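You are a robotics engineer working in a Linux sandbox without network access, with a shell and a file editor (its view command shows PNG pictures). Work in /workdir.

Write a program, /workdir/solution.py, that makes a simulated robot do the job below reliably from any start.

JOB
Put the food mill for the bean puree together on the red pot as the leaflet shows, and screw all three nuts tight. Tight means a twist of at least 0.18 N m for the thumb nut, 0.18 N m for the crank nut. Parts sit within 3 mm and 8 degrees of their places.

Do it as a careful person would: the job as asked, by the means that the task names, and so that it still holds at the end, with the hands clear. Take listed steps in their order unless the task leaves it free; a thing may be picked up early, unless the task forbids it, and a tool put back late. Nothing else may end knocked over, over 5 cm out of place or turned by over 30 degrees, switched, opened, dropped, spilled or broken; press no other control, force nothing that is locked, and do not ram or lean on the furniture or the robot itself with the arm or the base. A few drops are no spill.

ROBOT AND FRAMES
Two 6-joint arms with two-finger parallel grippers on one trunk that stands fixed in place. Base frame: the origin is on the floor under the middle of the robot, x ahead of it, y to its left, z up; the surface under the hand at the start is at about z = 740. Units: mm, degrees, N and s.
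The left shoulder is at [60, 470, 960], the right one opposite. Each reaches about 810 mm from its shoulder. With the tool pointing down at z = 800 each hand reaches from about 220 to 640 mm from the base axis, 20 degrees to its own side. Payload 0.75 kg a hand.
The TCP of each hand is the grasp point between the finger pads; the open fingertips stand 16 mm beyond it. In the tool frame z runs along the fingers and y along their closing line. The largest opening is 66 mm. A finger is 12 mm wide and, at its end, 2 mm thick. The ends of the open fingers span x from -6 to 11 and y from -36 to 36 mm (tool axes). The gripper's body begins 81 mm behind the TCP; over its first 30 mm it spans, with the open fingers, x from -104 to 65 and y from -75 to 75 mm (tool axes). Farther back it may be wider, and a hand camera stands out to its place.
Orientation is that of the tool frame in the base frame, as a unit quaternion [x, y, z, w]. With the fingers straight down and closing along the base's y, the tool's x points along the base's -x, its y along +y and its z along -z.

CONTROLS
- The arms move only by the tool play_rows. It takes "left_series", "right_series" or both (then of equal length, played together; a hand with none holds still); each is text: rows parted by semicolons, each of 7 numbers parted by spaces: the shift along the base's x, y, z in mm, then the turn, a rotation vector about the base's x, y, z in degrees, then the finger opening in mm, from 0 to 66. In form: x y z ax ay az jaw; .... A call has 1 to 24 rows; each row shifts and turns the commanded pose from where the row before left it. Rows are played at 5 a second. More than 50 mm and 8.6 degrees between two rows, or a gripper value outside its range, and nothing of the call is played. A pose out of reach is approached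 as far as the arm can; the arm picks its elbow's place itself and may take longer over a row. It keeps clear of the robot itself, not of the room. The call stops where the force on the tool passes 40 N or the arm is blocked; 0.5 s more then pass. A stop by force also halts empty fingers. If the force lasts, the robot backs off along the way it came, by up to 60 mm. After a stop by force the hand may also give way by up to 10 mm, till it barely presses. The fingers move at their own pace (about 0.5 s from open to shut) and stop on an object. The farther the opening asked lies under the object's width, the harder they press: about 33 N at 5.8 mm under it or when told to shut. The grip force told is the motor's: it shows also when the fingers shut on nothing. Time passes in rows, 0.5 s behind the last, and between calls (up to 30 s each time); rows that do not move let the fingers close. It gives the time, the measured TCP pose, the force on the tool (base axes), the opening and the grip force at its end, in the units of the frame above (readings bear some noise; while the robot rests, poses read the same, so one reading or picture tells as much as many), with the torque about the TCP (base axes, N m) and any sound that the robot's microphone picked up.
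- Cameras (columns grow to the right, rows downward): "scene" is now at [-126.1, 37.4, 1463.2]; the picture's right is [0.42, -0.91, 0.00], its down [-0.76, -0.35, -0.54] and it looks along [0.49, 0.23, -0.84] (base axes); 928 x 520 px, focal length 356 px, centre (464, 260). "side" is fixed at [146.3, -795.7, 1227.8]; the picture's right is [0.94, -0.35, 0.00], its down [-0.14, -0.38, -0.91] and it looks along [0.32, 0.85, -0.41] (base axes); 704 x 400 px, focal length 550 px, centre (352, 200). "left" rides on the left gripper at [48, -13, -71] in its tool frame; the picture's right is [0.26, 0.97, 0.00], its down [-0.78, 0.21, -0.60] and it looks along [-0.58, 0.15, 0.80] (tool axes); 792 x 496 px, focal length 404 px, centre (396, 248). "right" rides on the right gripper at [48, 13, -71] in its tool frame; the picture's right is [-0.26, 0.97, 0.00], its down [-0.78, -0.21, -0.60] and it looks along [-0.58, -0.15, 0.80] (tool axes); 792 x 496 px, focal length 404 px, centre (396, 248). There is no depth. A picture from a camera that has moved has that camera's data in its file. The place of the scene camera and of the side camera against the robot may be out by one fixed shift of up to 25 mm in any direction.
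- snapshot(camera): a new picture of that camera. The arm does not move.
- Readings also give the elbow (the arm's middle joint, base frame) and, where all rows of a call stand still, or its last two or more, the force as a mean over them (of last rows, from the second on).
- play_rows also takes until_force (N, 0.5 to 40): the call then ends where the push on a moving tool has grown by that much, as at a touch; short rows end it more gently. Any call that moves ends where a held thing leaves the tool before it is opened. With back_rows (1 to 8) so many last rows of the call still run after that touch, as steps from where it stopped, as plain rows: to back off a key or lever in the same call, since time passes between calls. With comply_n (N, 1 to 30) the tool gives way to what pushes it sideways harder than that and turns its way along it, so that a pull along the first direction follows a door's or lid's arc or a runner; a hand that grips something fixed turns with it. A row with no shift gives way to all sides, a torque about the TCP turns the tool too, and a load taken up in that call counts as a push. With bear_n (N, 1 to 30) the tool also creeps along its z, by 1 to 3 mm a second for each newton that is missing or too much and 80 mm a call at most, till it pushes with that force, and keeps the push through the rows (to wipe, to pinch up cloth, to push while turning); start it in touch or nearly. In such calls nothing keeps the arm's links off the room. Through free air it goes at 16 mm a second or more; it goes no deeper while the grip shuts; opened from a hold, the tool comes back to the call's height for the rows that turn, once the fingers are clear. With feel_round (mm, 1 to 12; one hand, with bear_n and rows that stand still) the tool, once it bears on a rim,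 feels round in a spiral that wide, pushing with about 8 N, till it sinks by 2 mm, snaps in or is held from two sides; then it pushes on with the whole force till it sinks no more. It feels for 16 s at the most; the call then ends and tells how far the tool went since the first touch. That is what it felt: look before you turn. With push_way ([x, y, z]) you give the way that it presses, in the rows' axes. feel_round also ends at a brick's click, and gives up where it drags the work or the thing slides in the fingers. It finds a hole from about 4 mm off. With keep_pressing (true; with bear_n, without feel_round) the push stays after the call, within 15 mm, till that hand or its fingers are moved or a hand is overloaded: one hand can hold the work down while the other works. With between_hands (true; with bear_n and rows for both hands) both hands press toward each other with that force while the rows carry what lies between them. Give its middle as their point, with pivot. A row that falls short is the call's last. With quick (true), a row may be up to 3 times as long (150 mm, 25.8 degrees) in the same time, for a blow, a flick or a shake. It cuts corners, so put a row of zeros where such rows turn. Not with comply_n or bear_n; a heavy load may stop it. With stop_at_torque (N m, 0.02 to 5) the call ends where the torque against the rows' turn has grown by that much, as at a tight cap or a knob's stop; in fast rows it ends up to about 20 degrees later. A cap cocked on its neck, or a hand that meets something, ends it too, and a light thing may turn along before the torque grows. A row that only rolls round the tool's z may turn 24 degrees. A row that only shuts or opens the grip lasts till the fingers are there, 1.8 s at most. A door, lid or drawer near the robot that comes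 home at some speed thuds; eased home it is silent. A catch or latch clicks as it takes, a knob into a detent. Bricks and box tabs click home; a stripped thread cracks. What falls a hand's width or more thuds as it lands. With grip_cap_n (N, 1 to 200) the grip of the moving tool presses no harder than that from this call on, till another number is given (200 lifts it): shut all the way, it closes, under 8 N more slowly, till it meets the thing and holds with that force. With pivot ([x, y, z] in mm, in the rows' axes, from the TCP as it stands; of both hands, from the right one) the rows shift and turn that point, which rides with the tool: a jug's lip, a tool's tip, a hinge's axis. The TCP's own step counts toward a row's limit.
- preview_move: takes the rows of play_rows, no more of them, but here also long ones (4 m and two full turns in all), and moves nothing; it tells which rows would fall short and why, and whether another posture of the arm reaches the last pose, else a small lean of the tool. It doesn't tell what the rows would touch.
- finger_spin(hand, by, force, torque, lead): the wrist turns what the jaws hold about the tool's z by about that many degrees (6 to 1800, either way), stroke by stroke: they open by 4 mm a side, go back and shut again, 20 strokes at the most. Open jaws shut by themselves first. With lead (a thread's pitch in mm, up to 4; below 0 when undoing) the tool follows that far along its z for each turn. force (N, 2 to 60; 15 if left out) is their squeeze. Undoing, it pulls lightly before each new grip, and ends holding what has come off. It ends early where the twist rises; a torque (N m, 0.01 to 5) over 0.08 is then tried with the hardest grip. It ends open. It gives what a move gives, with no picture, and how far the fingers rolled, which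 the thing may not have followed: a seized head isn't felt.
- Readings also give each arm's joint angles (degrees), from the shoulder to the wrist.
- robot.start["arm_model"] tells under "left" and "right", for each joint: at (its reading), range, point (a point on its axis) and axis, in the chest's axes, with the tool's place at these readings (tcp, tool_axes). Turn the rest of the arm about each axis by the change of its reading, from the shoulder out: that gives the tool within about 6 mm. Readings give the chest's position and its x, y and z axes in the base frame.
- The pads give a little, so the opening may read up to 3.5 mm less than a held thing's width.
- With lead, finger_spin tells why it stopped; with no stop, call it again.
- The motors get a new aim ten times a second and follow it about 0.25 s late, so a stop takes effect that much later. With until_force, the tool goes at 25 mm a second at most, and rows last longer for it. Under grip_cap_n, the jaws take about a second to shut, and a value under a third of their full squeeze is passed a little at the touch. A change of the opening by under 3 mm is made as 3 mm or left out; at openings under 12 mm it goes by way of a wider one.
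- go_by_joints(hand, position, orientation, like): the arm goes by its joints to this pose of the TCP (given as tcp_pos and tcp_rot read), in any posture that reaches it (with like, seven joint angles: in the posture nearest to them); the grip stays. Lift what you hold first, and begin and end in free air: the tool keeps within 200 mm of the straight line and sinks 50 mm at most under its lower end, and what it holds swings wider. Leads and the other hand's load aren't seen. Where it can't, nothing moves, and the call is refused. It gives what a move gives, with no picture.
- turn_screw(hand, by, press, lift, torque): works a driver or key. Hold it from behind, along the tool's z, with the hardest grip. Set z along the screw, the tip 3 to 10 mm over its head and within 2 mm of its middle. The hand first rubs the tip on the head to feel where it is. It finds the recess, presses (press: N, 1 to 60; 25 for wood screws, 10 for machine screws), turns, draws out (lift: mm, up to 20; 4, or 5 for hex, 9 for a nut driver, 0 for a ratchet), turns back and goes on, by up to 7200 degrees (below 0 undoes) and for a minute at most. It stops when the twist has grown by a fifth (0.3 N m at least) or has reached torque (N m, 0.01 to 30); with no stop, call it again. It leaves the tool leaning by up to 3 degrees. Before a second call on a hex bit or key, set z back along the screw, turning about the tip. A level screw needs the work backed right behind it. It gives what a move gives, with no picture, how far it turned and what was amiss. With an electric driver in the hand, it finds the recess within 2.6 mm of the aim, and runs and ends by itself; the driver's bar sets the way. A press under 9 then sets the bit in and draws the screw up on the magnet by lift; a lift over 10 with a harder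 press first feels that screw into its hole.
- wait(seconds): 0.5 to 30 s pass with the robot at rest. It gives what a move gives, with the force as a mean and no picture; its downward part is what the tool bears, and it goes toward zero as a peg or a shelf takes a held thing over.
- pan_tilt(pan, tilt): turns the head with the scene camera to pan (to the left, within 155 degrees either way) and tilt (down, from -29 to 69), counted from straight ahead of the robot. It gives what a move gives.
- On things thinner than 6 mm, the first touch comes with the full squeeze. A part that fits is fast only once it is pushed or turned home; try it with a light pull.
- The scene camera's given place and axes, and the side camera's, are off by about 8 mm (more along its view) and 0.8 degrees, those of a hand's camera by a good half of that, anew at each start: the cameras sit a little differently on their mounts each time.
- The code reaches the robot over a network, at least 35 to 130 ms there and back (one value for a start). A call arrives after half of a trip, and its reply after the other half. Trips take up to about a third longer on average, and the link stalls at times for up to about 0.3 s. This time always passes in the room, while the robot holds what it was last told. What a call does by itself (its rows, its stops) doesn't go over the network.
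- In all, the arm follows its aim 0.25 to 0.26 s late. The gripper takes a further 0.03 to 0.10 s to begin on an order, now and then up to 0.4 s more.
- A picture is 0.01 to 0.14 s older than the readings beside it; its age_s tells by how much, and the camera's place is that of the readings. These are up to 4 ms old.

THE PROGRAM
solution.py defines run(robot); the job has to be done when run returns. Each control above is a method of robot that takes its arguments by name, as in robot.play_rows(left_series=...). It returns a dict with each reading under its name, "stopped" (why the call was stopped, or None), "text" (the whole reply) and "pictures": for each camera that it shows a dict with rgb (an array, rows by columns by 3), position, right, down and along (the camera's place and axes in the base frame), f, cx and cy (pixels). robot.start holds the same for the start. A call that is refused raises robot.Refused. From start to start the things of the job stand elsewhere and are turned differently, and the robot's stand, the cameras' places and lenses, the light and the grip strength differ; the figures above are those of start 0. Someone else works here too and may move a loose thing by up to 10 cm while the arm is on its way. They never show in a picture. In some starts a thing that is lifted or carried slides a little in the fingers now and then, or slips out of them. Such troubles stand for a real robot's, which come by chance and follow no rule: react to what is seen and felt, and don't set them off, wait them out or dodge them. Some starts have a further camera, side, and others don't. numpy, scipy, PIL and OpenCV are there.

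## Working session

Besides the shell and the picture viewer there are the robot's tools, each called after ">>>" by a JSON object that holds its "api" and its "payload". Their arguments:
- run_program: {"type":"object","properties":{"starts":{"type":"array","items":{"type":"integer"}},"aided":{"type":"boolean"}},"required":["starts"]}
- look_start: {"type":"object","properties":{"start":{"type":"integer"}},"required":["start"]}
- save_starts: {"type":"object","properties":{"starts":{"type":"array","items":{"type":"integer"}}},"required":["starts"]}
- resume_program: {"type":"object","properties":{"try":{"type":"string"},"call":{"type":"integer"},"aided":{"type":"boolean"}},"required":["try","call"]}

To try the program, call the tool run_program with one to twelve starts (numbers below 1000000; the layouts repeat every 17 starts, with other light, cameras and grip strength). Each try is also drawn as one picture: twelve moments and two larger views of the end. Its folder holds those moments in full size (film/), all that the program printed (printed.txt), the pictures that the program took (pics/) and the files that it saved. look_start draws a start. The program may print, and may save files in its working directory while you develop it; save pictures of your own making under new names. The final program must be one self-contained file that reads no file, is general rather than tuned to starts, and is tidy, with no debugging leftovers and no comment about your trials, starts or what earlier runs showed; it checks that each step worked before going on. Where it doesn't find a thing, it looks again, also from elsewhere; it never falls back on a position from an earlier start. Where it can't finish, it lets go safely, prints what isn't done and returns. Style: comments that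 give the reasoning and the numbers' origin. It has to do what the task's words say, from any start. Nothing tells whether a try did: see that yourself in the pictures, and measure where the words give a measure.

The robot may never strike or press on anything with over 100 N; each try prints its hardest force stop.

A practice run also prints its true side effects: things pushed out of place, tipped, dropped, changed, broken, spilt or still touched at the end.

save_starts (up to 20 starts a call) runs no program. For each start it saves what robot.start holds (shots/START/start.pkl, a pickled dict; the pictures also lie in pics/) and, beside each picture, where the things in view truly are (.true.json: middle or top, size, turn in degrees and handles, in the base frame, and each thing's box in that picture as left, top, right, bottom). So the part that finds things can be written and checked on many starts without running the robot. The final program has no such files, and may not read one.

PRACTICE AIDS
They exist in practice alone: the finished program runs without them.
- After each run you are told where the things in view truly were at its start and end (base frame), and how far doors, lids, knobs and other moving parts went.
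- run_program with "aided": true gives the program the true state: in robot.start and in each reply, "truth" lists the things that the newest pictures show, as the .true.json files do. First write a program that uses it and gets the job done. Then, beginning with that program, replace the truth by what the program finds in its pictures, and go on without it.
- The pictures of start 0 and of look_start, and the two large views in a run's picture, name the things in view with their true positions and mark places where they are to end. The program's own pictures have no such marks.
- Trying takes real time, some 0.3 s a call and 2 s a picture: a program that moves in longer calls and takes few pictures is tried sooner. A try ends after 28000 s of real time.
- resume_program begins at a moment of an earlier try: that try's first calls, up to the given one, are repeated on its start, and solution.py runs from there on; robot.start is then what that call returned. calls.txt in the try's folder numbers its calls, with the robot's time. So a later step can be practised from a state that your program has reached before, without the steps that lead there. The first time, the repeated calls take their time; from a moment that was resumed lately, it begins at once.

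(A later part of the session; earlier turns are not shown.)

```bash
cd /workdir; cat src/a_geometry.py src/b_shapes.py
```

```text
import cv2
import numpy as np

RAD = np.pi / 180
UP = np.array([0., 0., 1.])


# ----------------------------------------------------------------------------------------
# Geometry. Poses are 4x4 matrices in mm; a small change of pose is a 6-vector (mm, degrees).
# ----------------------------------------------------------------------------------------

def norm(v):
    return float(np.linalg.norm(v))


def wrap(angle, period=360.):
    return (angle + period / 2) % period - period / 2


def bearing(v):
    return float(np.degrees(np.arctan2(v[1], v[0])))


def heading(angle):
    return np.array([np.cos(angle * RAD), np.sin(angle * RAD), 0.])


def pose(place=(0, 0, 0), turn=(0, 0, 0)):
    """The pose at `place`, turned by the rotation vector `turn`."""
    T = np.eye(4)
    T[:3, :3] = cv2.Rodrigues(np.asarray(turn, float) * RAD)[0]
    T[:3, 3] = place
    return T


def upright(place, yaw=0.):
    return pose(place, (0, 0, yaw))


def inv(T):
    out = np.eye(4)
    out[:3, :3] = T[:3, :3].T
    out[:3, 3] = -T[:3, :3].T @ T[:3, 3]
    return out


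def rotvec(R):
    """Rotation vector of a rotation matrix, exact also for tiny angles."""
    axis = np.array([R[2, 1] - R[1, 2], R[0, 2] - R[2, 0], R[1, 0] - R[0, 1]]) / 2
    sine, cosine = norm(axis), (np.trace(R) - 1) / 2
    if cosine < -0.9:
        return cv2.Rodrigues(np.ascontiguousarray(R))[0].ravel() / RAD
    return axis / max(sine, 1e-12) * np.arctan2(sine, cosine) / RAD


def nudged(T, change):
    """T after a change given in its own axes."""
    return T @ pose(change[:3], change[3:])


def change_between(A, B):
    """The change, in A's axes, that leads from A to B."""
    D = inv(A) @ B
    return np.r_[D[:3, 3], rotvec(D[:3, :3])]


def blend(A, B, share):
    return nudged(A, share * change_between(A, B))


def shifted(T, shift):
    """T moved along the base's axes."""
    return pose(shift) @ T


def carried(T, points):
    return np.asarray(points, float) @ T[:3, :3].T + T[:3, 3]


def yaw_of(T):
    return bearing(T[:3, 0])


def lean_of(T):
    return float(np.degrees(np.arccos(np.clip(T[2, 2], -1, 1))))


def from_quaternion(place, q):
    q = np.asarray(q, float)
    sine = max(norm(q[:3]), 1e-12)
    return pose(place, q[:3] / sine * 2 * np.arctan2(sine, q[3]) / RAD)


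# ----------------------------------------------------------------------------------------
# Models of the parts: their visible edges, and the surfaces that hide edges.
# ----------------------------------------------------------------------------------------

class Shape:
    """A part in its own frame: z up from its underside, on its axis or main hole."""

    def __init__(self, spacing):
        self.spacing = spacing                  # mm between the sampled edge points
        self.points, self.tangents = np.zeros((0, 3)), np.zeros((0, 3))
        self.walls, self.cones, self.blocks = [], [], []

    def curve(self, points):
        points = np.asarray(points, float)
        self.points = np.vstack([self.points, (points[1:] + points[:-1]) / 2])
        self.tangents = np.vstack([self.tangents, np.diff(points, axis=0)])
        return self

    def steps(self, length, least=2):
        return max(least, int(round(length / self.spacing))) + 1

    def line(self, a, b):
        return self.curve(np.linspace(a, b, self.steps(round(norm(np.subtract(a, b))))))

    def ring(self, radius, z, x=0.):
        angle = np.linspace(0, 2 * np.pi, self.steps(6.3 * round(radius), 14))
        radius = radius / np.cos(angle[1] / 2)  # the chords' middles then lie on the circle
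        return self.curve(np.c_[x + radius * np.cos(angle), radius * np.sin(angle), z + 0 * angle])

    def frame(self, x0, x1, half, z):
        corners = [(x0, -half, z), (x1, -half, z), (x1, half, z), (x0, half, z)]
        for i in range(4):
            self.line(corners[i - 1], corners[i])
        return self

    def turned(self, profile, rings=(), walls=(), x=0.):
        """A surface of revolution through the (radius, z) points of `profile`. Of these,
        `rings` make a circular edge, and the stretches that start at `walls` an outline."""
        for i, (a, b) in enumerate(zip(profile, profile[1:])):
            self.cones.append((x, *a, *b))
            if i in walls:
                self.walls.append(self.cones[-1])
        for i in rings:
            self.ring(*profile[i], x)
        return self

    def block(self, x0, x1, half, z0, z1):
        self.blocks.append(np.array([[x0, -half, z0], [x1, half, z1]], float))
        return self

    def edges(self, eye):
        """Points and directions of all edges and of the outlines as seen from `eye`."""
        points, tangents = [self.points], [self.tangents]
        for x, r0, z0, r1, z1 in self.walls:
            slope = (r1 - r0) / (z1 - z0)
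            offset = eye[:2] - (x, 0)
            cosine = (r0 + slope * (eye[2] - z0)) / max(norm(offset), 1e-6)
            if abs(cosine) >= 1:
                continue
            share = np.linspace(0.1, 0.9, self.steps(round(abs(z1 - z0)), 4))[:, None]
            for side in (1, -1):
                out = heading(bearing(offset) + side * np.arccos(cosine) / RAD)
                a, b = r0 * out + (x, 0, z0), r1 * out + (x, 0, z1)
                points.append(a + share * (b - a))
                tangents.append(0 * share + (b - a))
        tangents = np.vstack(tangents)
        return np.vstack(points), tangents / np.linalg.norm(tangents, axis=1)[:, None]

    def hides(self, points, eye):
        """Which of the points (in this frame) lie behind one of the surfaces."""
        ray = eye - points
        length = np.linalg.norm(ray, axis=1)
        start = 0.8 / length                    # a surface doesn't hide its own edge
        hidden = np.zeros(len(points), bool)
        with np.errstate(divide='ignore', invalid='ignore'):
            for x, r0, z0, r1, z1 in self.cones:
                p = points[:, :2] - (x, 0)
                if abs(z1 - z0) < 1e-6:
                    t = (z0 - points[:, 2]) / ray[:, 2]
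                    r = np.linalg.norm(p + t[:, None] * ray[:, :2], axis=1)
                    hidden |= (t > start) & (t < 1) & (r > min(r0, r1)) & (r < max(r0, r1))
                    continue
                slope = (r1 - r0) / (z1 - z0)
                r, dr = r0 + slope * (points[:, 2] - z0), slope * ray[:, 2]
                a = (ray[:, :2] ** 2).sum(1) - dr ** 2
                b = (p * ray[:, :2]).sum(1) - r * dr
                root = np.sqrt(b * b - a * ((p ** 2).sum(1) - r ** 2))
                for t in ((root - b) / a, (-root - b) / a):
                    z = points[:, 2] + t * ray[:, 2]
                    hidden |= (t > start) & (t < 1) & (z > min(z0, z1)) & (z < max(z0, z1))
            for box in self.blocks:
                t = (box[:, None] - points) / ray
                enter, leave = t.min(0).max(1), t.max(0).min(1)
                hidden |= (leave > np.maximum(enter, 0) + start) & (enter < 1)
        return hidden
```

```bash
cd /workdir; cat src/d_vision.py src/e_world.py
```

```text
# ----------------------------------------------------------------------------------------
# Pictures, and fitting a model's edges to them.
# ----------------------------------------------------------------------------------------

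class View:
    """One picture with what was read when it was taken."""

    def __init__(self, camera, picture, joints=None, opening=None):
        self.camera, self.joints, self.opening = camera, joints, opening
        self.rgb = np.asarray(picture['rgb'])
        self.f = float(picture['f'])
        self.centre = np.array([picture['cx'], picture['cy']], float) - 0.5
        self.given = np.eye(4)
        u, _, vt = np.linalg.svd(np.array([picture['right'], picture['down'], picture['along']]).T)
        self.given[:3, :3], self.given[:3, 3] = u @ vt, picture['position']
        self.blocked = np.zeros(self.rgb.shape[:2], np.uint8)
        # On a log scale an edge is about as strong in shadow as in sunlight.
        soft = cv2.GaussianBlur(self.rgb.astype(np.float32), (0, 0), 0.9)
        level = np.log(soft + 0.35 * soft.mean() + 10)
        self.slopes = [cv2.Scharr(level, -1, 1, 0) / 32, cv2.Scharr(level, -1, 0, 1) / 32]
        self.soft = soft

    def forget_pixels(self):
        self.rgb = self.soft = self.slopes = self.blocked = None

    def project(self, points):
        return points[..., :2] / np.maximum(points[..., 2:], 1.) * self.f + self.centre

    def block(self, points, margin):
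        """Mark the convex hull of these points (camera frame) as covered."""
        hull = cv2.convexHull(np.clip(self.project(points), -2e4, 2e4).astype(np.int32))
        cv2.fillConvexPoly(self.blocked, hull, 1)
        cv2.polylines(self.blocked, [hull], True, 1, 2 * margin + 1)

    def is_open(self, pixels):
        """Which of the pixels lie in the picture and aren't covered."""
        height, width = self.blocked.shape
        u, v = np.rint(pixels[..., 0]).astype(int), np.rint(pixels[..., 1]).astype(int)
        inside = (u >= 2) & (v >= 2) & (u < width - 2) & (v < height - 2)
        return inside & (self.blocked[v * inside, u * inside] == 0)

    def edge_strength(self, pixels, normals):
        """The colour slope across the lines with these normals; 0 for edges that run otherwise."""
        grid = pixels.astype(np.float32)
        dx, dy = (cv2.remap(s, grid, None, cv2.INTER_LINEAR) for s in self.slopes)
        nx, ny = normals[:, 0, None, None], normals[:, 1, None, None]
        across, along = ((dx * nx + dy * ny) ** 2).sum(2), ((dy * nx - dx * ny) ** 2).sum(2)
        return np.sqrt(across) * (across / (across + along + 1e-9)) ** 3


class Outline:
    """The edge points of a shape at pose T (camera frame) that the picture can show."""

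    def __init__(self, view, shape, T, others=()):
        eye = inv(T)[:3, 3]
        points, tangents = shape.edges(eye)
        seen = carried(T, points)
        keep = (seen[:, 2] > 25) & ~shape.hides(points, eye)
        self.possible = int(keep.sum())
        for other, T_other in others:
            back = inv(T_other)
            keep &= ~other.hides(carried(back, seen), back[:3, 3])
        pixels = view.project(seen)
        run = view.project(seen + 0.01 * tangents @ T[:3, :3].T) - pixels
        length = np.linalg.norm(run, axis=1)
        # An edge that points at the camera shrinks to a dot and tells nothing.
        keep &= view.is_open(pixels) & (length > 0.002 * view.f / np.maximum(seen[:, 2], 1))
        self.points, self.pixels, seen = points[keep], pixels[keep], seen[keep]
        self.normals = run[keep, ::-1] * (1, -1) / length[keep, None]
        # How far each point moves along its normal for a change of T.
        push = np.c_[self.normals, -(self.normals * seen[:, :2]).sum(1) / seen[:, 2]]
        push = (push * view.f / seen[:, 2:]) @ T[:3, :3]
        self.gain = np.c_[push, np.cross(self.points, push) * RAD]

    def __len__(self):
        return len(self.points)

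    def profiles(self, view, reach, step):
        """Edge strength along each normal, from -reach to reach pixels."""
        offsets = np.arange(-reach, reach + step / 2, step)
        pixels = self.pixels[:, None] + offsets[:, None] * self.normals[:, None]
        return offsets, view.edge_strength(pixels, self.normals) * view.is_open(pixels)


FAINT_EDGE = 0.03       # log-colour slope per pixel: above the wood's grain and the sensor's


def nearest_edges(view, outline, reach):
    """For each outline point: the offset of the best edge close by, and a weight from 0 to 1."""
    offsets, strength = outline.profiles(view, reach + 0.5, 0.5)
    left, mid, right = strength[:, :-2], strength[:, 1:-1], strength[:, 2:]
    worth = (mid >= left) * (mid > right) * mid ** 2 / (mid ** 2 + FAINT_EDGE ** 2)
    best = np.argmax(worth * np.sqrt(mid) * np.exp(-2 * (offsets[1:-1] / reach) ** 2), axis=1)
    a, b, c, weight = (x[np.arange(len(best)), best] for x in (left, mid, right, worth))
    fraction = np.clip((a - c) / np.minimum(2 * (a - 2 * b + c), -1e-9), -0.5, 0.5)
    return offsets[1:-1][best] + 0.5 * fraction, weight


def best_change(view, outline, mean, spread):
    """The change of pose that lays the outline on most edges, by annealed sampling from the
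    prior (mean, spread). It looks at all points at once, so single wrong edges don't catch it."""
    rng = np.random.default_rng(0)
    gain = outline.gain @ spread
    wobble = np.linalg.norm(gain, axis=1)
    reach = int(np.clip(3 * wobble.max() + 3, 4, 40))
    _, strength = outline.profiles(view, reach, 0.5)
    peaks = strength >= cv2.dilate(strength, np.ones((1, 5), np.uint8))
    worth = (peaks * strength ** 2 / (strength ** 2 + FAINT_EDGE ** 2)).astype(np.float32)
    base, rows = outline.gain @ mean + reach, np.arange(len(outline))
    draws = rng.standard_normal((1200, 6))
    width = max(float(np.median(wobble)) / 2.5, 1.)
    while True:
        lobe = np.exp(-0.5 * (np.arange(-int(6 * width), int(6 * width) + 1) / (2 * width)) ** 2)
        padded = np.pad(worth, ((0, 0), (len(lobe) // 2,) * 2))
        reward = np.max([w * padded[:, i:i + worth.shape[1]] for i, w in enumerate(lobe)], axis=0)
        for _ in range(2):
            where = np.clip(np.rint(2 * (base + draws @ gain.T)), 0, 4 * reach).astype(int)
            # The prior only breaks ties: three sigma cost what 4 % of the outline bring.
            score = reward[rows, where].mean(1) - 0.004 * (draws ** 2).sum(1)
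            elite = draws[np.argsort(-score)[:60]]
            step = (elite[rng.integers(60, size=1140)] - elite[rng.integers(60, size=1140)])
            draws = np.vstack([elite, elite[rng.integers(60, size=1140)]
                               + step * rng.uniform(0.1, 0.8, (1140, 1))])
        if width <= 0.7:
            return mean + spread @ elite[0]
        width = max(width / 1.6, 0.7)


class Fit:
    """A shape fitted to a picture. Near the pose T (camera frame), the edges ask for
    root @ change = wish, each row with unit variance. `support` is the share of the
    outline that lies on an edge, `shown` the share that the picture can show at all."""

    def __init__(self, view, shape, guess, covariance, others=()):
        self.view, self.T, self.support, self.shown = view, guess, 0., 0.
        spread = np.linalg.cholesky(covariance + 1e-8 * np.eye(6))
        firmness = np.linalg.inv(spread @ spread.T)
        outline = Outline(view, shape, guess, others)
        if len(outline) < 12:
            return
        self.T = nudged(guess, best_change(view, outline, np.zeros(6), spread))
        for reach in (4., 3., 2.5, 2.):
            outline = Outline(view, shape, self.T, others)
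            if len(outline) < 12:
                return
            offset, weight = nearest_edges(view, outline, reach)
            back, change = change_between(self.T, guess), np.zeros(6)
            # Neighbouring points share the model's errors: they count as 40 at 0.6 px each.
            scale = min(1., 40 / len(outline)) / 0.6 ** 2
            for _ in range(5):
                miss = offset - outline.gain @ change
                trust = scale * weight / (1 + (miss / (0.35 * reach)) ** 2) ** 2
                normal = outline.gain.T @ (trust[:, None] * outline.gain)
                pull = outline.gain.T @ (trust * offset)
                change = np.linalg.solve(normal + firmness, pull + firmness @ back)
            self.T = nudged(self.T, change)
        self.root = np.linalg.cholesky(normal + 1e-7 * np.eye(6)).T
        self.wish = np.linalg.solve(self.root.T, pull - normal @ change)
        self.support = float(np.mean(weight * np.exp(-0.5 * (miss / 1.2) ** 2)))
        self.shown = len(outline) / outline.possible


# ----------------------------------------------------------------------------------------
# Where things are and how the robot is really built: one least-squares problem over all fits.
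# ----------------------------------------------------------------------------------------

class Chain:
    """The joints of one arm: waist, shoulder, elbow, forearm roll, wrist pitch, wrist roll.
    With all at zero the arm points straight up. Lengths come from the robot's arm_model."""

    def __init__(self, start, hand):
        model = start['arm_model'][hand]
        used = [i for i, (low, high) in enumerate(model['range']) if high > low]
        points = np.array(model['point'], float)[used]
        self.limits = np.array(model['range'], float)[used]
        self.shoulder = points[1] + np.rint(start['chest position'])
        self.sense = float(np.sign(model['axis'][0][2]))       # the left arm is a mirror image
        self.upper, self.fore = norm(points[2] - points[1]), norm(points[4] - points[2])
        self.hand = norm(model['tcp'] - points[4])
        # The elbow stands to the front of the upper arm's line by this angle.
        self.crook = np.arccos((points[2] - points[1])[2] / self.upper) / RAD
        forward = heading(self.sense * model['at'][0]) @ (points[2] - points[1])
        self.crook = np.sign(forward) * self.crook - model['at'][1]

    def frames(self, q):
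        """The pose of each joint's link, and last that of the tool."""
        s, T, out = self.sense, pose(self.shoulder), []
        elbow = self.upper * np.array([np.sin(self.crook * RAD), 0, np.cos(self.crook * RAD)])
        for place, turn in (((0, 0, 0), (0, 0, s * q[0])), ((0, 0, 0), (0, q[1], 0)),
                            (elbow, (0, q[2], 0)), ((0, 0, self.fore), (0, 0, s * q[3])),
                            ((0, 0, 0), (0, q[4], 0)), ((0, 0, self.hand), (0, 0, s * q[5]))):
            T = T @ pose(place, turn)
            out.append(T)
        return out

    def tool(self, q):
        return self.frames(q)[-1]

    def axes(self, q):
        """Direction of each joint's axis, and a point on it."""
        F = self.frames(q)
        return (np.array([f[:3, 1] if i in (1, 2, 4) else self.sense * f[:3, 2]
                          for i, f in enumerate(F)]), np.array([f[:3, 3] for f in F]))

    def stretch(self, T):
        """Distance from the shoulder to the wrist when the tool is at T."""
        return norm(T[:3, 3] - self.hand * T[:3, 2] - self.shoulder)

    def joints(self, T):
        """The joint angles (elbow up, wrist bent down) for tool pose T, or for the nearest."""
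        wrist = T[:3, 3] - self.hand * T[:3, 2] - self.shoulder
        a, b, waist = self.upper, self.fore, bearing(wrist)
        bend = np.arccos(np.clip((wrist @ wrist - a * a - b * b) / (2 * a * b), -1, 1))
        rise = np.arctan2(norm(wrist[:2]), wrist[2]) - np.arctan2(b * np.sin(bend),
                                                                  a + b * np.cos(bend))
        M = (inv(upright((0, 0, 0), waist) @ pose(turn=(0, (rise + bend) / RAD, 0))) @ T)
        return np.array([self.sense * waist, rise / RAD - self.crook, bend / RAD + self.crook,
                         self.sense * bearing(M[:2, 2]), np.arccos(np.clip(M[2, 2], -1, 1)) / RAD,
                         self.sense * bearing((-M[2, 0], M[2, 1]))])

    def levers(self, q):
        """How far elbow, wrist and TCP stand out beyond the joint before them, in metres."""
        F = self.frames(q)
        return np.diff([F[0][:3, 0] @ F[i][:3, 3] for i in (1, 2, 4, 5)]) / 1000

    def weight(self, q):
        """Gravity's torque on shoulder, elbow and wrist pitch, each about 1 at full stretch."""
        upper, fore, hand = self.levers(q)
        return np.array([0, 1.8 * upper + 1.3 * fore + 0.4 * hand, 2.8 * fore + 0.8 * hand, 0,
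                         5 * hand, 0])


class Thing:
    """A part for as long as it stays put: on the table, on other parts or in a hand."""

    def __init__(self, part, T, sigma, hand=None, on_table=False):
        self.part, self.T, self.hand, self.on_table = part, T, hand, on_table
        self.prior, self.sigma, self.index = T, np.array(sigma, float), None

    @property
    def place(self):
        return self.T[:3, 3].copy()


class World:
    """The unknowns are the table's height, each camera's place on its mount, each arm's joint
    zeros, sag and stand, and the pose of every Thing."""

    MOUNT, ZERO, SAG, STAND = slice(0, 6), slice(6, 12), slice(12, 18), slice(18, 24)
    # Priors, from the errors that the robot's description gives for cameras and readings.
    ARM_SIGMA = ([4, 4, 4, .5, .5, .5] + [1, 1, 1, 2, 2, 2.5] + [1e-3, .2, .2, 1e-3, .2, 1e-3]
                 + [1, 1, 1, .15, .15, 1e-3])
    HEAD_SIGMA = [15, 15, 15, .8, .8, .8] + [1e-3] * 18
    JITTER = np.array([.15, .15, .15, .04, .04, .04])          # of one picture's camera pose

    def __init__(self, start):
        self.chains = {hand: Chain(start, hand) for hand in ('left', 'right')}
        self.mounts = {}
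        for hand in self.chains:
            tool = from_quaternion(start[hand + '_tcp_pos'], start[hand + '_tcp_rot'])
            self.mounts[hand] = inv(tool) @ View(hand, start['pictures'][hand]).given
        self.first = {'left': 1, 'right': 25, 'scene': 49}
        self.sigma = np.array([4.] + 2 * self.ARM_SIGMA + self.HEAD_SIGMA)
        self.values = np.zeros(len(self.sigma))
        self.covariance = np.diag(self.sigma ** 2)
        self.things, self.fits = [], []

    @property
    def table(self):
        return 740. + self.values[0]

    def errors(self, camera):
        return self.values[self.first[camera]:self.first[camera] + 24]

    def true_joints(self, hand, q):
        errors = self.errors(hand)
        return q + errors[self.ZERO] + errors[self.SAG] * self.chains[hand].weight(q)

    def stand(self, hand):
        base = pose(self.chains[hand].shoulder)
        return nudged(base, self.errors(hand)[self.STAND]) @ inv(base)

    def tool(self, hand, q):
        """Where the tool truly is when the joints read q."""
        return self.stand(hand) @ self.chains[hand].tool(self.true_joints(hand, q))

    def joints_for(self, hand, T):
        """What the joints read when the tool truly is at T."""
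        true = self.chains[hand].joints(inv(self.stand(hand)) @ T)
        return 2 * true - self.true_joints(hand, true)

    def mount(self, hand):
        return nudged(self.mounts[hand], self.errors(hand)[self.MOUNT])

    def eye(self, view):
        """Where the camera truly was."""
        if view.joints is None:
            return nudged(view.given, self.errors('scene')[self.MOUNT])
        return self.tool(view.camera, view.joints) @ self.mount(view.camera)

    def seen_from(self, view, thing):
        """The thing's pose in the camera's frame."""
        return inv(self.mount(view.camera) if thing.hand else self.eye(view)) @ thing.T

    def add(self, thing):
        thing.index = len(self.covariance)
        self.covariance = np.pad(self.covariance, (0, 6))
        sigma = np.where(thing.on_table & (np.arange(6) == 2), 0.2, thing.sigma)
        self.covariance[-6:, -6:] = np.diag(sigma ** 2)
        if thing.on_table:
            z = thing.index + 2
            self.covariance[z, :z] = self.covariance[:z, z] = self.covariance[0, :z]
            self.covariance[z, z] += self.covariance[0, 0]
        self.things.append(thing)
        return thing

    def sensitivity(self, view, thing):
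        """The thing's pose in the camera's frame; how it changes with the unknowns that bear
        on it; their indices; and how it changes with the camera's own jitter."""
        T = self.seen_from(view, thing)
        back = inv(T)

        def about(axes, points):                # the camera turns: the thing goes the other way
            return np.c_[np.cross(axes, points) * RAD, -axes].T

        def frame_moves(F):
            slide = np.r_[-F[:3, :3], np.zeros((3, 3))]
            return np.c_[slide, about(F[:3, :3].T, F[:3, 3])]

        J = np.zeros((6, 24))
        J[:, self.MOUNT] = frame_moves(back)
        if view.joints is not None and not thing.hand:
            chain = self.chains[view.camera]
            axes, points = chain.axes(self.true_joints(view.camera, view.joints))
            local = inv(thing.T) @ self.stand(view.camera)
            J[:, self.ZERO] = about(axes @ local[:3, :3].T, carried(local, points))
            J[:, self.SAG] = J[:, self.ZERO] * chain.weight(view.joints)
            J[:, self.STAND] = frame_moves(local @ pose(chain.shoulder))
        first = self.first[view.camera]
        index = np.r_[first:first + 24, thing.index:thing.index + 6]
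        jitter = J[:, self.MOUNT] * self.JITTER * (0.5 if thing.hand else 1)
        return T, np.c_[J, np.eye(6)], index, jitter

    def expect(self, view, thing):
        """The pose in which the picture should show the thing, and its covariance."""
        T, J, index, jitter = self.sensitivity(view, thing)
        return T, J @ self.covariance[np.ix_(index, index)] @ J.T + jitter @ jitter.T

    def misfit(self, thing, fit):
        T, J, index, jitter = self.sensitivity(fit.view, thing)
        noise = fit.root @ jitter
        white = np.linalg.inv(np.linalg.cholesky(np.eye(6) + noise @ noise.T))
        return (white @ (fit.wish - fit.root @ change_between(fit.T, T)),
                white @ fit.root @ J, index)

    def learn(self, thing, fit):
        self.fits.append((thing, fit))
        self.solve()

    def solve(self, rounds=2):
        """Gauss-Newton. A fit that disagrees with the others counts less and less."""
        for round_ in range(rounds):
            count = len(self.covariance)
            H, g = np.zeros((count, count)), np.zeros(count)
            own = np.arange(len(self.values))
            H[own, own], g[own] = self.sigma ** -2, -self.values / self.sigma ** 2
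            for thing in self.things:
                own = np.arange(thing.index, thing.index + 6)
                firm = thing.sigma ** -2
                if thing.on_table:
                    z, firm[2] = own[2], 0
                    H[np.ix_([0, z], [0, z])] += np.array([[25, -25], [-25, 25]])
                    g[[0, z]] += np.array([25, -25]) * (thing.T[2, 3] - self.table)
                H[own, own] += firm
                g[own] += firm * change_between(thing.T, thing.prior)
            for k, (thing, fit) in enumerate(self.fits):
                miss, J, index = self.misfit(thing, fit)
                fresh = round_ == 0 and k == len(self.fits) - 1
                weight = 1. if fresh else 1 / (1 + miss @ miss / 25)
                H[np.ix_(index, index)] += weight * J.T @ J
                g[index] += weight * J.T @ miss
            self.covariance = np.linalg.inv(H)
            step = self.covariance @ g
            self.values += step[:len(self.values)]
            for thing in self.things:
                thing.T = nudged(thing.T, step[thing.index:thing.index + 6])
```

```bash
cd /workdir; cat dev/lib.py dev/dims.py dev/base0.py; cat solution.py | head -150
```

```text
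import glob,os,pickle,json,sys
_src=os.path.join(os.path.dirname(os.path.abspath(__file__)),'..','src')
for _f in sorted(glob.glob(_src+'/[a-y]_*.py')): exec(compile(open(_f).read(),_f,'exec'))
np.set_printoptions(suppress=True,linewidth=200,precision=2)
def overlay(view,items,scale=2,crop=None,pad=25):
    """items: (shape,T,others,color)"""
    im=cv2.resize(view.rgb[...,::-1],None,fx=scale,fy=scale,interpolation=cv2.INTER_CUBIC); allp=[]
    for it in items:
        o=Outline(view,it[0],it[1],it[2] if len(it)>2 else ())
        for p in o.pixels: cv2.circle(im,tuple(np.rint(((p+.5)*scale-.5)*16).astype(int)),16,it[3] if len(it)>3 else (0,255,0),-1,cv2.LINE_AA,4)
        allp.append(o.pixels)
    allp=np.vstack(allp) if allp else []
    if crop and len(allp):
        lo=np.maximum((allp.min(0)-pad)*scale,0).astype(int); hi=((allp.max(0)+pad)*scale).astype(int); im=im[lo[1]:hi[1],lo[0]:hi[0]]
    return im
def sheet(ims,path,cols=3,w=620,h=420,labels=None):
    W=np.zeros((h*((len(ims)+cols-1)//cols),w*cols,3),np.uint8)
    for k,im in enumerate(ims):
        s=min(w/im.shape[1],h/im.shape[0]); im=cv2.resize(im,(int(im.shape[1]*s),int(im.shape[0]*s)),interpolation=cv2.INTER_AREA if s<1 else cv2.INTER_CUBIC)
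        if labels: cv2.putText(im,str(labels[k]),(3,14),0,.5,(255,0,255),1)
        W[k//cols*h:k//cols*h+im.shape[0],k%cols*w:k%cols*w+im.shape[1]]=im
    cv2.imwrite(path,W)
import sys; sys.path.insert(0,'/workdir/dev')
from lib import *
D=dict(fAx=8.5,fz=16.7,fBx=-.8,fIx=-20,fIy=1,fUx=21,fUy=28,fty=1.6,
 pr=95,pri=92,prz=85,pz2=82,pb=3,phy=126.5,phz=62,
 br=96,bri=94,bz=78,bsz=60,bsr=83,bsz2=62,bfr=52,bfz=3,bfo=60,bfz2=3,bh0=97,bh1=148,bhw=13,bhz=80,bhz0=68,sx=115,sr=3,sz=100,bbr=62,
 vr=59.5,vz=3,vpr=6,vpz=19,vpt=5,
 ll=127,lw=13,lz=10,lr=7.5,lsr=3.5,lsx=115,
 ur=12,uz=41,uri=7,
 tr=13,tz=19,trt=10,tzs=16,cr=14,cz=22,crt=10.5,czs=18.5,
 k0=-15,k1=79,kw=12,kz=10,kh=5,kx=66,kr=13.5,kz1=24,kz2=39,krt=8,kzt=46,kr0=10,
 ar=56,az0=2,az1=20,aa0=8,aa1=352,ahr=13,ahz=28,ahc=25,aht=10,asr=6.5,asz=80,aqz=90,aq=4.6,atr=3.5,atz=104)
if os.path.exists('/workdir/dev/dims.json'): D.update(json.load(open('/workdir/dev/dims.json')))
def shapes(name,D,opening=66):
    d=type('d',(),D)
    if name=='finger':
        s=Shape(2.)
        for g in (1,-1):
            P=lambda x,y,z:np.array([x,g*(y+opening/2),z])
            A,B,A2=P(d.fAx,0,d.fz),P(d.fBx,0,d.fz),P(d.fAx,d.fty,d.fz)
            s.curve(np.linspace(A,B,8)[1:-1]); s.curve(np.linspace(B,B+(P(d.fIx,d.fIy,-45)-B)*.7,20)[1:]); s.curve(np.linspace(A2,A2+(P(d.fUx,d.fUy,-45)-A2)*.45,16)[1:])
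        return s
    if name=='pot':
        s=Shape(7.).turned([(0,0),(d.pr,d.pb),(d.pr,d.pz2),(d.pri,d.prz),(91,83),(90,5),(0,5)],rings=(1,2,3),walls=(1,))
        return s
    if name=='bowl':
        s=Shape(7.).turned([(d.bfr,d.bfz),(d.bfo,d.bfz2),(d.bsr,d.bsz2),(d.bri,d.bsz2),(d.bri,d.bz),(d.br,d.bz),(d.br,d.bsz),(d.bsr+2,d.bsz),(d.bbr,0)],rings=(0,1,2,4,5,6),walls=(5,7))
        s.spacing=4.
        for g in (1,-1):
            a,b=sorted((g*d.bh0,g*d.bh1)); s.block(a,b,d.bhw-1,d.bhz0+1,d.bhz-1)
            for y in (1,-1): s.line((g*(d.bh0+3),y*d.bhw,d.bhz),(g*(d.bh1-3),y*d.bhw,d.bhz))
            s.line((g*d.bh1,-10,d.bhz),(g*d.bh1,10,d.bhz))
            s.turned([(d.sr,d.bhz),(d.sr,d.sz),(0,d.sz)],rings=(1,),walls=(0,),x=g*d.sx)
        return s
    if name=='sieve':
        return Shape(4.).turned([(d.vr,0),(d.vr,d.vz),(d.vpr,d.vz),(d.vpr,d.vpz-1),(d.vpt,d.vpz),(0,d.vpz)],rings=(1,4),walls=(2,))
    if name=='bar':
        s=Shape(5.).frame(-d.ll,d.ll,d.lw,d.lz).block(-d.ll,d.ll,d.lw,0,d.lz).ring(d.lr,d.lz)
        return s.ring(d.lsr,d.lz,d.lsx).ring(d.lsr,d.lz,-d.lsx)
    if name=='bush':
        return Shape(2.5).turned([(d.ur,0),(d.ur,d.uz),(d.uri,d.uz),(d.uri,0)],rings=(0,1,2),walls=(0,))
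    if name=='thumb':
        return Shape(2.).turned([(d.tr,0),(d.tr,d.tzs),(d.trt,d.tz),(0,d.tz)],rings=(0,2),walls=(0,1))
    if name=='cnut':
        return Shape(2.).turned([(d.cr,0),(d.cr,d.czs),(d.crt,d.cz),(0,d.cz)],rings=(0,2),walls=(0,1))
    if name=='crank':
        s=Shape(3.).frame(d.k0,d.k1,d.kw,d.kz).block(d.k0,d.k1,d.kw,0,d.kz); s.spacing=2.; s.frame(-d.kh,d.kh,d.kh,d.kz); s.spacing=3.
        return s.turned([(d.kr0,d.kz),(d.kr,d.kz1),(d.kr,d.kz2),(d.krt,d.kzt),(0,d.kzt)],rings=(3,),walls=(0,1,2),x=d.kx)
    if name=='paddle':
        s=Shape(4.); t=np.linspace(0,1,70); a=(d.aa0+(d.aa1-d.aa0)*t)*RAD; z=d.az0+(d.az1-d.az0)*t
        s.curve(np.c_[d.ar*np.cos(a),d.ar*np.sin(a),z])
        for i in (0,-1): s.line((16*np.cos(a[i]),16*np.sin(a[i]),z[i]),(54*np.cos(a[i]),54*np.sin(a[i]),z[i]))
        s.spacing=3.
        s.turned([(d.ahr,16),(d.ahr,d.ahc),(d.aht,d.ahz),(d.asr,d.ahz),(d.asr,d.asz),(d.aq,d.asz),(d.aq,d.aqz),(d.atr,d.aqz),(d.atr,d.atz),(0,d.atz)],rings=(1,4,8),walls=(0,3,7))
        return s
def block_fingers(W,v,D=D):
    M=inv(W.mount(v.camera))
    for g in (1,-1):
        for pts in ([(8.5,0,17),(-.8,0,17),(8.5,2,17),(-.8,2,17),(-20,0,-45),(D['fUx'],D['fUy'],-45),(-20,28,-45),(D['fUx'],0,-45)],
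                    [(16,0,-30),(16,18,-22),(30,0,-48),(30,40,-48),(-20,0,-45),(-20,40,-45)]):
            v.block(carried(M,np.array(pts)*(1,g,1)+(0,g*v.opening/2,0)),3)
def mkview(W,e):
    h=e['cam']; rd=e['rd']
    if h=='scene': return View(h,e['P'])
    return View(h,e['P'],W.chains[h].joints(from_quaternion(rd[h+'_tcp_pos'],rd[h+'_tcp_rot'])),rd[h+'_gripper_width'])
import numpy as np, json, pickle
from scipy.spatial.transform import Rotation as Rot
R0=np.diag([-1.,1,-1])
def Rz(a): return Rot.from_euler('z',a,degrees=True).as_matrix()
def Ry(a): return Rot.from_euler('y',a,degrees=True).as_matrix()
def Rx(a): return Rot.from_euler('x',a,degrees=True).as_matrix()
def rv(R): return Rot.from_matrix(R).as_rotvec(degrees=True)
def RV(v): return Rot.from_rotvec(np.array(v,float),degrees=True).as_matrix()
np.set_printoptions(suppress=True,linewidth=200)
class B:
    def __init__(s,robot):
        s.r=robot; s.last=dict(robot.start); s.jaw={'left':66,'right':66}; s.log=[]; s.moves=[]
        s.cmd={h:s.pose(h) for h in ('left','right')}; s.T={}; s.upd(robot.start); s.n=0
    def pose(s,h):
        return np.array(s.last[h+'_tcp_pos']),Rot.from_quat(s.last[h+'_tcp_rot']).as_matrix()
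    def upd(s,o):
        s.last.update(o)
        for t in o.get('truth',[]): s.T.setdefault(t['name'],[]).append(t)
        return o
    def tr(s,n): return s.T[n][-1]
    def go(s,h,p,R,jaw=None,step=30,still=0,quiet=False,**kw):
        p0,Ra=s.cmd[h]
        if jaw is not None: s.jaw[h]=jaw
        d=np.array(p)-p0; r=rv(R@Ra.T)
        n=int(max(1,np.ceil(np.linalg.norm(d)/step),np.ceil(np.linalg.norm(r)/8)))
        rows=[' '.join('%.3f'%v for v in [*(d/n),*(r/n),s.jaw[h]])]*n+['0 0 0 0 0 0 %.1f'%s.jaw[h]]*still
        while rows:
            o=s.upd(s.r.play_rows(**{h+'_series':';'.join(rows[:24])},**kw)); rows=rows[24:]
            if o['stopped']: break
        s.cmd[h]=(np.array(p,float),R)
        p1,R1=s.pose(h); s.moves.append(dict(h=h,p=np.array(p,float),R=R,o={k:v for k,v in o.items() if k not in('pictures','truth')}))
        if not quiet: print(h[0],'go',np.round(p,1),'err',np.round(p1-p,1),np.round(rv(R1@R.T),1),'F',o[h+'_wrist_force'],o[h+'_gripper_width'],o['stopped'] or '')
        if o['stopped'] or not o['text'].startswith('t:'): print(o['text'].split('t:')[0])
        return o
    def snap(s,c,tag=''):
        o=s.upd(s.r.snapshot(camera=c)); P=o['pictures'][c]
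        s.log.append(dict(cam=c,tag=tag,P={k:v for k,v in P.items()},rd={k:v for k,v in s.last.items() if k not in('pictures','text')}))
        return o
    def save(s): pickle.dump(s.log,open('log.pkl','wb')); pickle.dump((s.moves,{k:v for k,v in s.r.start.items() if k!='pictures'}),open('moves.pkl','wb'))
CAM={'left':(np.array([48,-13,-71.]),np.array([-0.58,0.15,0.80])),'right':(np.array([48,13,-71.]),np.array([-0.58,-0.15,0.80]))}

def fkn(h,q):
    sg=-1 if h=='left' else 1
    A=Rz(sg*q[0]); B_=A@Ry(q[1]); C=B_@Ry(q[2]); D=C@Rz(sg*q[3])@Ry(q[4])@Rz(sg*q[5])
    return np.array([60,-470*sg,960])+B_@[59.55,0,300]+C@[0,0,300]+D@[0,0,199.75],D
def ikn(h,p,R,ref=0):
    sg=-1 if h=='left' else 1
    w=p-199.75*R[:,2]-[60,-470*sg,960]; a=np.degrees(np.arctan2(w[1],w[0])); r=np.hypot(w[0],w[1]); L=np.hypot(59.55,300); d=np.linalg.norm(w)
    e=np.degrees(np.arccos((d*d-L*L-9e4)/(600*L))); off=np.degrees(np.arctan2(59.55,300))
    s=np.degrees(np.arctan2(r,w[2])-np.arctan2(300*np.sin(np.radians(e)),L+300*np.cos(np.radians(e))))-off
    M=(Rz(a)@Ry(s+e+off)).T@R; z=Rot.from_matrix(M).as_euler('ZYZ',degrees=True)
    return np.array([sg*a,s,e+off,sg*z[0],z[1],sg*z[2]])
import numpy as np, json, pickle
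from scipy.spatial.transform import Rotation as Rot
R0=np.diag([-1.,1,-1])
def Rz(a): return Rot.from_euler('z',a,degrees=True).as_matrix()
def Ry(a): return Rot.from_euler('y',a,degrees=True).as_matrix()
def Rx(a): return Rot.from_euler('x',a,degrees=True).as_matrix()
def rv(R): return Rot.from_matrix(R).as_rotvec(degrees=True)
def RV(v): return Rot.from_rotvec(np.array(v,float),degrees=True).as_matrix()
np.set_printoptions(suppress=True,linewidth=200)
class B:
    def __init__(s,robot):
        s.r=robot; s.last=dict(robot.start); s.jaw={'left':66,'right':66}; s.log=[]; s.moves=[]
        s.cmd={h:s.pose(h) for h in ('left','right')}; s.T={}; s.upd(robot.start); s.n=0
    def pose(s,h):
        return np.array(s.last[h+'_tcp_pos']),Rot.from_quat(s.last[h+'_tcp_rot']).as_matrix()
    def upd(s,o):
        s.last.update(o)
        for t in o.get('truth',[]): s.T.setdefault(t['name'],[]).append(t)
        return o
    def tr(s,n): return s.T[n][-1]
    def go(s,h,p,R,jaw=None,step=30,still=0,quiet=False,**kw):
        p0,Ra=s.cmd[h]
        if jaw is not None: s.jaw[h]=jaw
        d=np.array(p)-p0; r=rv(R@Ra.T)
        n=int(max(1,np.ceil(np.linalg.norm(d)/step),np.ceil(np.linalg.norm(r)/8)))
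        rows=[' '.join('%.3f'%v for v in [*(d/n),*(r/n),s.jaw[h]])]*n+['0 0 0 0 0 0 %.1f'%s.jaw[h]]*still
        while rows:
            o=s.upd(s.r.play_rows(**{h+'_series':';'.join(rows[:24])},**kw)); rows=rows[24:]
            if o['stopped']: break
        s.cmd[h]=(np.array(p,float),R)
        p1,R1=s.pose(h); s.moves.append(dict(h=h,p=np.array(p,float),R=R,o={k:v for k,v in o.items() if k not in('pictures','truth')}))
        if not quiet: print(h[0],'go',np.round(p,1),'err',np.round(p1-p,1),np.round(rv(R1@R.T),1),'F',o[h+'_wrist_force'],o[h+'_gripper_width'],o['stopped'] or '')
        if o['stopped'] or not o['text'].startswith('t:'): print(o['text'].split('t:')[0])
        return o
    def snap(s,c,tag=''):
        o=s.upd(s.r.snapshot(camera=c)); P=o['pictures'][c]
        s.log.append(dict(cam=c,tag=tag,P={k:v for k,v in P.items()},rd={k:v for k,v in s.last.items() if k not in('pictures','text')}))
        return o
    def save(s): pickle.dump(s.log,open('log.pkl','wb')); pickle.dump((s.moves,{k:v for k,v in s.r.start.items() if k!='pictures'}),open('moves.pkl','wb'))
CAM={'left':(np.array([48,-13,-71.]),np.array([-0.58,0.15,0.80])),'right':(np.array([48,13,-71.]),np.array([-0.58,-0.15,0.80]))}

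def fkn(h,q):
    sg=-1 if h=='left' else 1
    A=Rz(sg*q[0]); B_=A@Ry(q[1]); C=B_@Ry(q[2]); D=C@Rz(sg*q[3])@Ry(q[4])@Rz(sg*q[5])
    return np.array([60,-470*sg,960])+B_@[59.55,0,300]+C@[0,0,300]+D@[0,0,199.75],D
def ikn(h,p,R,ref=0):
    sg=-1 if h=='left' else 1
    w=p-199.75*R[:,2]-[60,-470*sg,960]; a=np.degrees(np.arctan2(w[1],w[0])); r=np.hypot(w[0],w[1]); L=np.hypot(59.55,300); d=np.linalg.norm(w)
    e=np.degrees(np.arccos((d*d-L*L-9e4)/(600*L))); off=np.degrees(np.arctan2(59.55,300))
    s=np.degrees(np.arctan2(r,w[2])-np.arctan2(300*np.sin(np.radians(e)),L+300*np.cos(np.radians(e))))-off
    M=(Rz(a)@Ry(s+e+off)).T@R; z=Rot.from_matrix(M).as_euler('ZYZ',degrees=True)
    return np.array([sg*a,s,e+off,sg*z[0],z[1],sg*z[2]])
def reach_ok(h,p,R):
    w=p-200*R[:,2]-[60,470 if h=='left' else -470,960]
    if np.linalg.norm(w)>595 or np.linalg.norm(w[:2])<170: return False
    q=ikn(h,p,R); return abs(q[3])<100 and 10<q[4]<122 and abs(q[5])<170 and q[1]<68
def view(b,h,c,dist,tilt,zmin,az=None,tag=''):
    c=np.array(c,float); sh=np.array([60,470 if h=='left' else -470]); a0=np.degrees(np.arctan2(*(c[:2]-sh)[::-1]))
    for da in (0,10,-10,20,-20,30,-30):
        R=Rz(a0+(az or 0)+da)@Ry(-tilt)@R0
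        a=CAM[h][1]+np.array([0.15,0,0.1]); a/=np.linalg.norm(a)
        p=c-R@a*dist-R@CAM[h][0]
        if p[2]>=zmin and reach_ok(h,p,R):
            cur=b.cmd[h]
            if np.linalg.norm(cur[0]-p)>60 and min(cur[0][2],p[2])<890:
                b.go(h,[*cur[0][:2],max(cur[0][2],890)],cur[1],step=45,quiet=True); b.go(h,[*p[:2],max(p[2],890)],R,step=45,quiet=True)
            b.go(h,p,R,still=3,step=45,quiet=True); b.snap(h,tag); return True
    print('no view',h,tag,dist,tilt,az,p)
def run(robot):
    b=B(robot); C=lambda n:np.array(b.tr(n)['centre'],float)
    b.go('right',[300,-500,1030],R0,step=45)
    h='left'
    for j in (66,50,30,10,0,66):
        b.go(h,[300,650,900],R0,jaw=j,still=3,step=45,quiet=True); b.snap(h,'finger')
    for n,c in (('bowl',[480,583,800]),('pot',[517,263,800])):
        for t,az in ((-15,0),(0,50),(0,-50),(25,0),(40,30)): view(b,h,c,290,t,860,az,n)
    for y in (465,700): view(b,h,[485,y,825],150,10,860,0,'stud')
    view(b,h,[480,583,790],300,45,800,0,'bowl')
    for t,az in ((-20,0),(0,60),(10,-40)): view(b,h,[316,405,745],240,t,800,az,'bar')
    view(b,h,[316,295,745],130,0,775,0,'bar')
    for t,az in ((0,0),(30,0),(20,50),(20,-50)): view(b,h,[320,96,755],160,t,780,az,'crank')
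    for t,az in ((20,0),(25,30),(25,-30)): view(b,h,[310,-152,742],210,t,830,az,'sieve')
    for t,az in ((20,0),(35,0),(30,30),(30,-30)): view(b,h,[588,33,800],200,t,800,az,'paddle')
    for n in ('spacer bush','crank nut'):
        for t,az in ((0,0),(35,0)): view(b,h,C(n),150,t,790,az,n)
    b.go(h,[*b.cmd[h][0][:2],950],b.cmd[h][1],step=45)
    for y in (330,180):
      for z in (950,890):
        b.go(h,[600,y+30,z],Ry(-25)@R0,step=45,jaw=66); b.snap(h,'leaflet')
    b.go(h,[330,500,1000],R0,step=45)
    h='right'
    for j in (66,50,30,10,0,66):
        b.go(h,[400,-290,900],R0,jaw=j,still=3,step=45,quiet=True); b.snap(h,'finger')
    for t,az in ((0,0),(35,0),(10,50)): view(b,h,[538,-137,750],130,t,775,az,'thumb')
    for t,az in ((25,0),(40,0)): view(b,h,[588,33,800],200,t,800,az,'paddle')
    for t,az in ((0,0),(35,0)): view(b,h,[379,-24,750],130,t,775,az,'crank nut')
    view(b,h,[310,-152,745],150,40,775,0,'sieve')
    b.go(h,[300,-500,1030],R0,step=45)
    b.upd(robot.pan_tilt(pan=10,tilt=52)); b.snap('scene')
    b.save()
```

```bash
cd /workdir; cat dev/lm.py dev/mont.py; ls runs/007_start14 runs/007_start14/pics | head -80; python -c "
import json;print(json.dumps(json.load(open('shots/14/pics/000_scene.true.json')),indent=0)[:3000])"
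```

```text
import sys,pickle,numpy as np,cv2
# lm.py log out cols scale idx...
L=pickle.load(open(sys.argv[1],'rb')); cols=int(sys.argv[3]); sc=float(sys.argv[4]); ims=[]
for i in map(int,sys.argv[5:]):
    im=cv2.resize(L[i]['P']['rgb'][...,::-1],None,fx=sc,fy=sc,interpolation=cv2.INTER_AREA if sc<1 else cv2.INTER_CUBIC).copy()
    cv2.putText(im,f"{i} {L[i]['tag']}",(3,15),0,.5,(255,0,255),1); ims.append(im)
h=max(i.shape[0] for i in ims);w=max(i.shape[1] for i in ims); W=np.zeros((h*((len(ims)+cols-1)//cols),w*cols,3),np.uint8)
for k,im in enumerate(ims): W[k//cols*h:k//cols*h+im.shape[0],k%cols*w:k%cols*w+im.shape[1]]=im
cv2.imwrite(sys.argv[2],W)
import sys
from PIL import Image, ImageDraw
# usage: mont.py out cols scale rot files...
out,cols,sc,rot=sys.argv[1],int(sys.argv[2]),float(sys.argv[3]),int(sys.argv[4])
ims=[]
for f in sys.argv[5:]:
    im=Image.open(f).convert('RGB')
    if rot: im=im.rotate(rot,expand=True)
    im=im.resize((int(im.width*sc),int(im.height*sc)),Image.LANCZOS)
    ImageDraw.Draw(im).text((3,3),f.split('/')[-1],fill=(255,0,255)); ims.append(im)
w=max(i.width for i in ims);h=max(i.height for i in ims)
W=Image.new('RGB',(w*cols,h*((len(ims)+cols-1)//cols)))
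for i,im in enumerate(ims): W.paste(im,((i%cols)*w,(i//cols)*h))
W.save(out)
runs/007_start14:
calls.txt
film
film.png
log.pkl
moves.pkl
pics
printed.txt
solution.py

runs/007_start14/pics:
000_left.json
000_left.png
000_right.json
000_right.png
000_scene.json
000_scene.png
000_side.json
000_side.png
004_left.json
004_left.png
006_left.json
006_left.png
008_left.json
008_left.png
011_left.json
011_left.png
013_left.json
013_left.png
015_left.json
015_left.png
018_left.json
018_left.png
020_left.json
020_left.png
023_left.json
023_left.png
025_left.json
025_left.png
028_left.json
028_left.png
030_left.json
030_left.png
033_left.json
033_left.png
035_left.json
035_left.png
038_left.json
038_left.png
040_left.json
040_left.png
045_left.json
045_left.png
050_left.json
050_left.png
054_left.json
054_left.png
059_left.json
059_left.png
062_left.json
062_left.png
067_left.json
067_left.png
071_left.json
071_left.png
076_left.json
076_left.png
079_left.json
079_left.png
081_left.json
081_left.png
086_left.json
086_left.png
091_left.json
091_left.png
095_left.json
095_left.png
098_left.json
098_left.png
100_left.json
{
"time_s": 0.0,
"things": [
{
"name": "enamel pot",
"centre": [
517.0,
263.0,
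782.0
],
"size": [
190.0,
253.0,
85.0
],
"yaw": -84.0,
"tilt": 0,
"foot_top_z": [
740.0,
825.0
],
"box": [
424,
209,
499,
284
]
},
{
"name": "mill bowl",
"centre": [
480.0,
583.0,
790.0
],
"size": [
296.0,
192.0,
100.0
],
"yaw": 94.0,
"tilt": 0,
"foot_top_z": [
740.0,
840.0
],
"box": [
296,
199,
398,
258
]
},
{
"name": "sieve disc",
"centre": [
310.0,
-152.0,
749.0
],
"size": [
119.0,
119.0,
19.0
],
"yaw": 47.0,
"tilt": 0,
"foot_top_z": [
740.0,
759.0
],
"box": [
585,
349,
645,
403
]
},
{
"name": "mill paddle",
"centre": [
588.0,
33.0,
792.0
],
"size": [
112.0,
112.0,
104.0
],
"yaw": -122.0,
"tilt": 0,
"foot_top_z": [
740.0,
844.0
],
"box": [
530,
242,
572,
272
]
},
{
"name": "spacer bush",
"centre": [
340.0,
36.0,
761.0
],
"size": [
24.0,
23.0,
41.0
],
"yaw": -169.0,
"tilt": 0,
"foot_top_z": [
740.0,
781.0
],
"box": [
524,
323,
538,
342
]
},
{
"name": "bridge bar",
"centre": [
316.0,
405.0,
745.0
],
"size": [
254.0,
26.0,
10.0
],
"yaw": -91.0,
"tilt": 0,
"foot_top_z": [
740.0,
750.0
],
"box": [
333,
282,
429,
322
]
},
{
"name": "crank",
"centre": [
320.0,
96.0,
763.0
],
"size": [
94.0,
27.0,
46.0
],
"yaw": 10.0,
"tilt": 0,
"foot_top_z": [
740.0,
786.0
],
"box": [
495,
310,
511,
356
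]
},
{
"name": "thumb nut",
"centre": [
538.0,
-137.0,
749.0
],
"size": [
26.0,
26.0,
19.0
],
"yaw": 4.0,
"tilt": 0,
"foot_top_z": [
740.0,
759.0
],
"box": [
608,
285,
621,
296
]
},
{
"name": "thumb nut",
"centre": [
429.0,
67.0,
749.0
],
"size": [
26.0,
26.0,
19.0
],
"yaw": -176.0,
"tilt": 0,
"foot_top_z": [
740.0,
759.0
],
"box": [
519,
295,
531,
308
]
},
{
"name": "crank nut",
"centre": [
379.0,
-24.0,
751.0
],
"size": [
28.0,
28.0,
22.0
],
"yaw": -124.0,
"tilt": 0,
"foot_top_z": [
740.0,
762.0
],
"box": [
552,
321,
567,
336
]
}
]
}
```

View /workdir/start0/pics/000_scene.png

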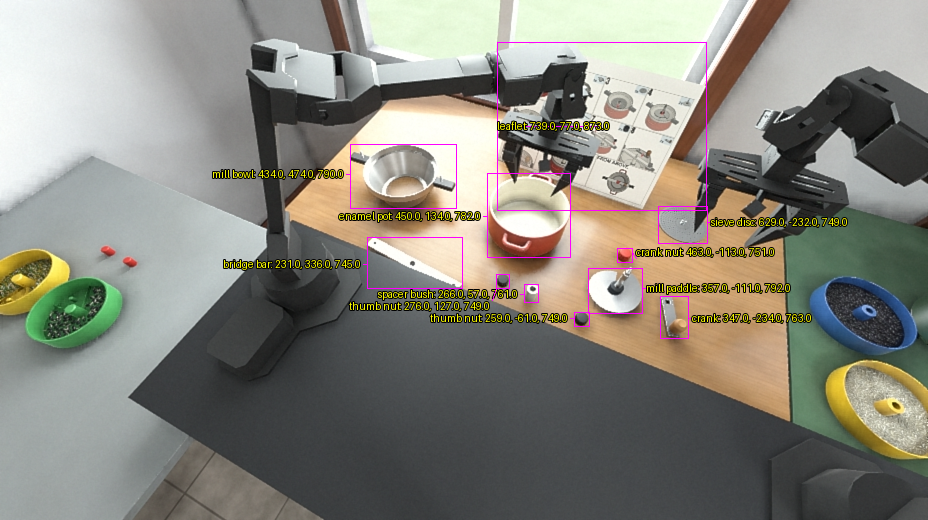

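```bash
cd /workdir; python dev/lm.py runs/007_start14/log.pkl pics/m1.png 3 0.8 6 7 9 10 16 17 18 11 14; python dev/lm.py runs/007_start14/log.pkl pics/m2.png 3 0.8 19 22 23 24 25 28 29 32 33;  python dev/lm.py runs/007_start14/log.pkl pics/m3.png 2 1.2 36 37 38 39
```

```text
(no output)
```

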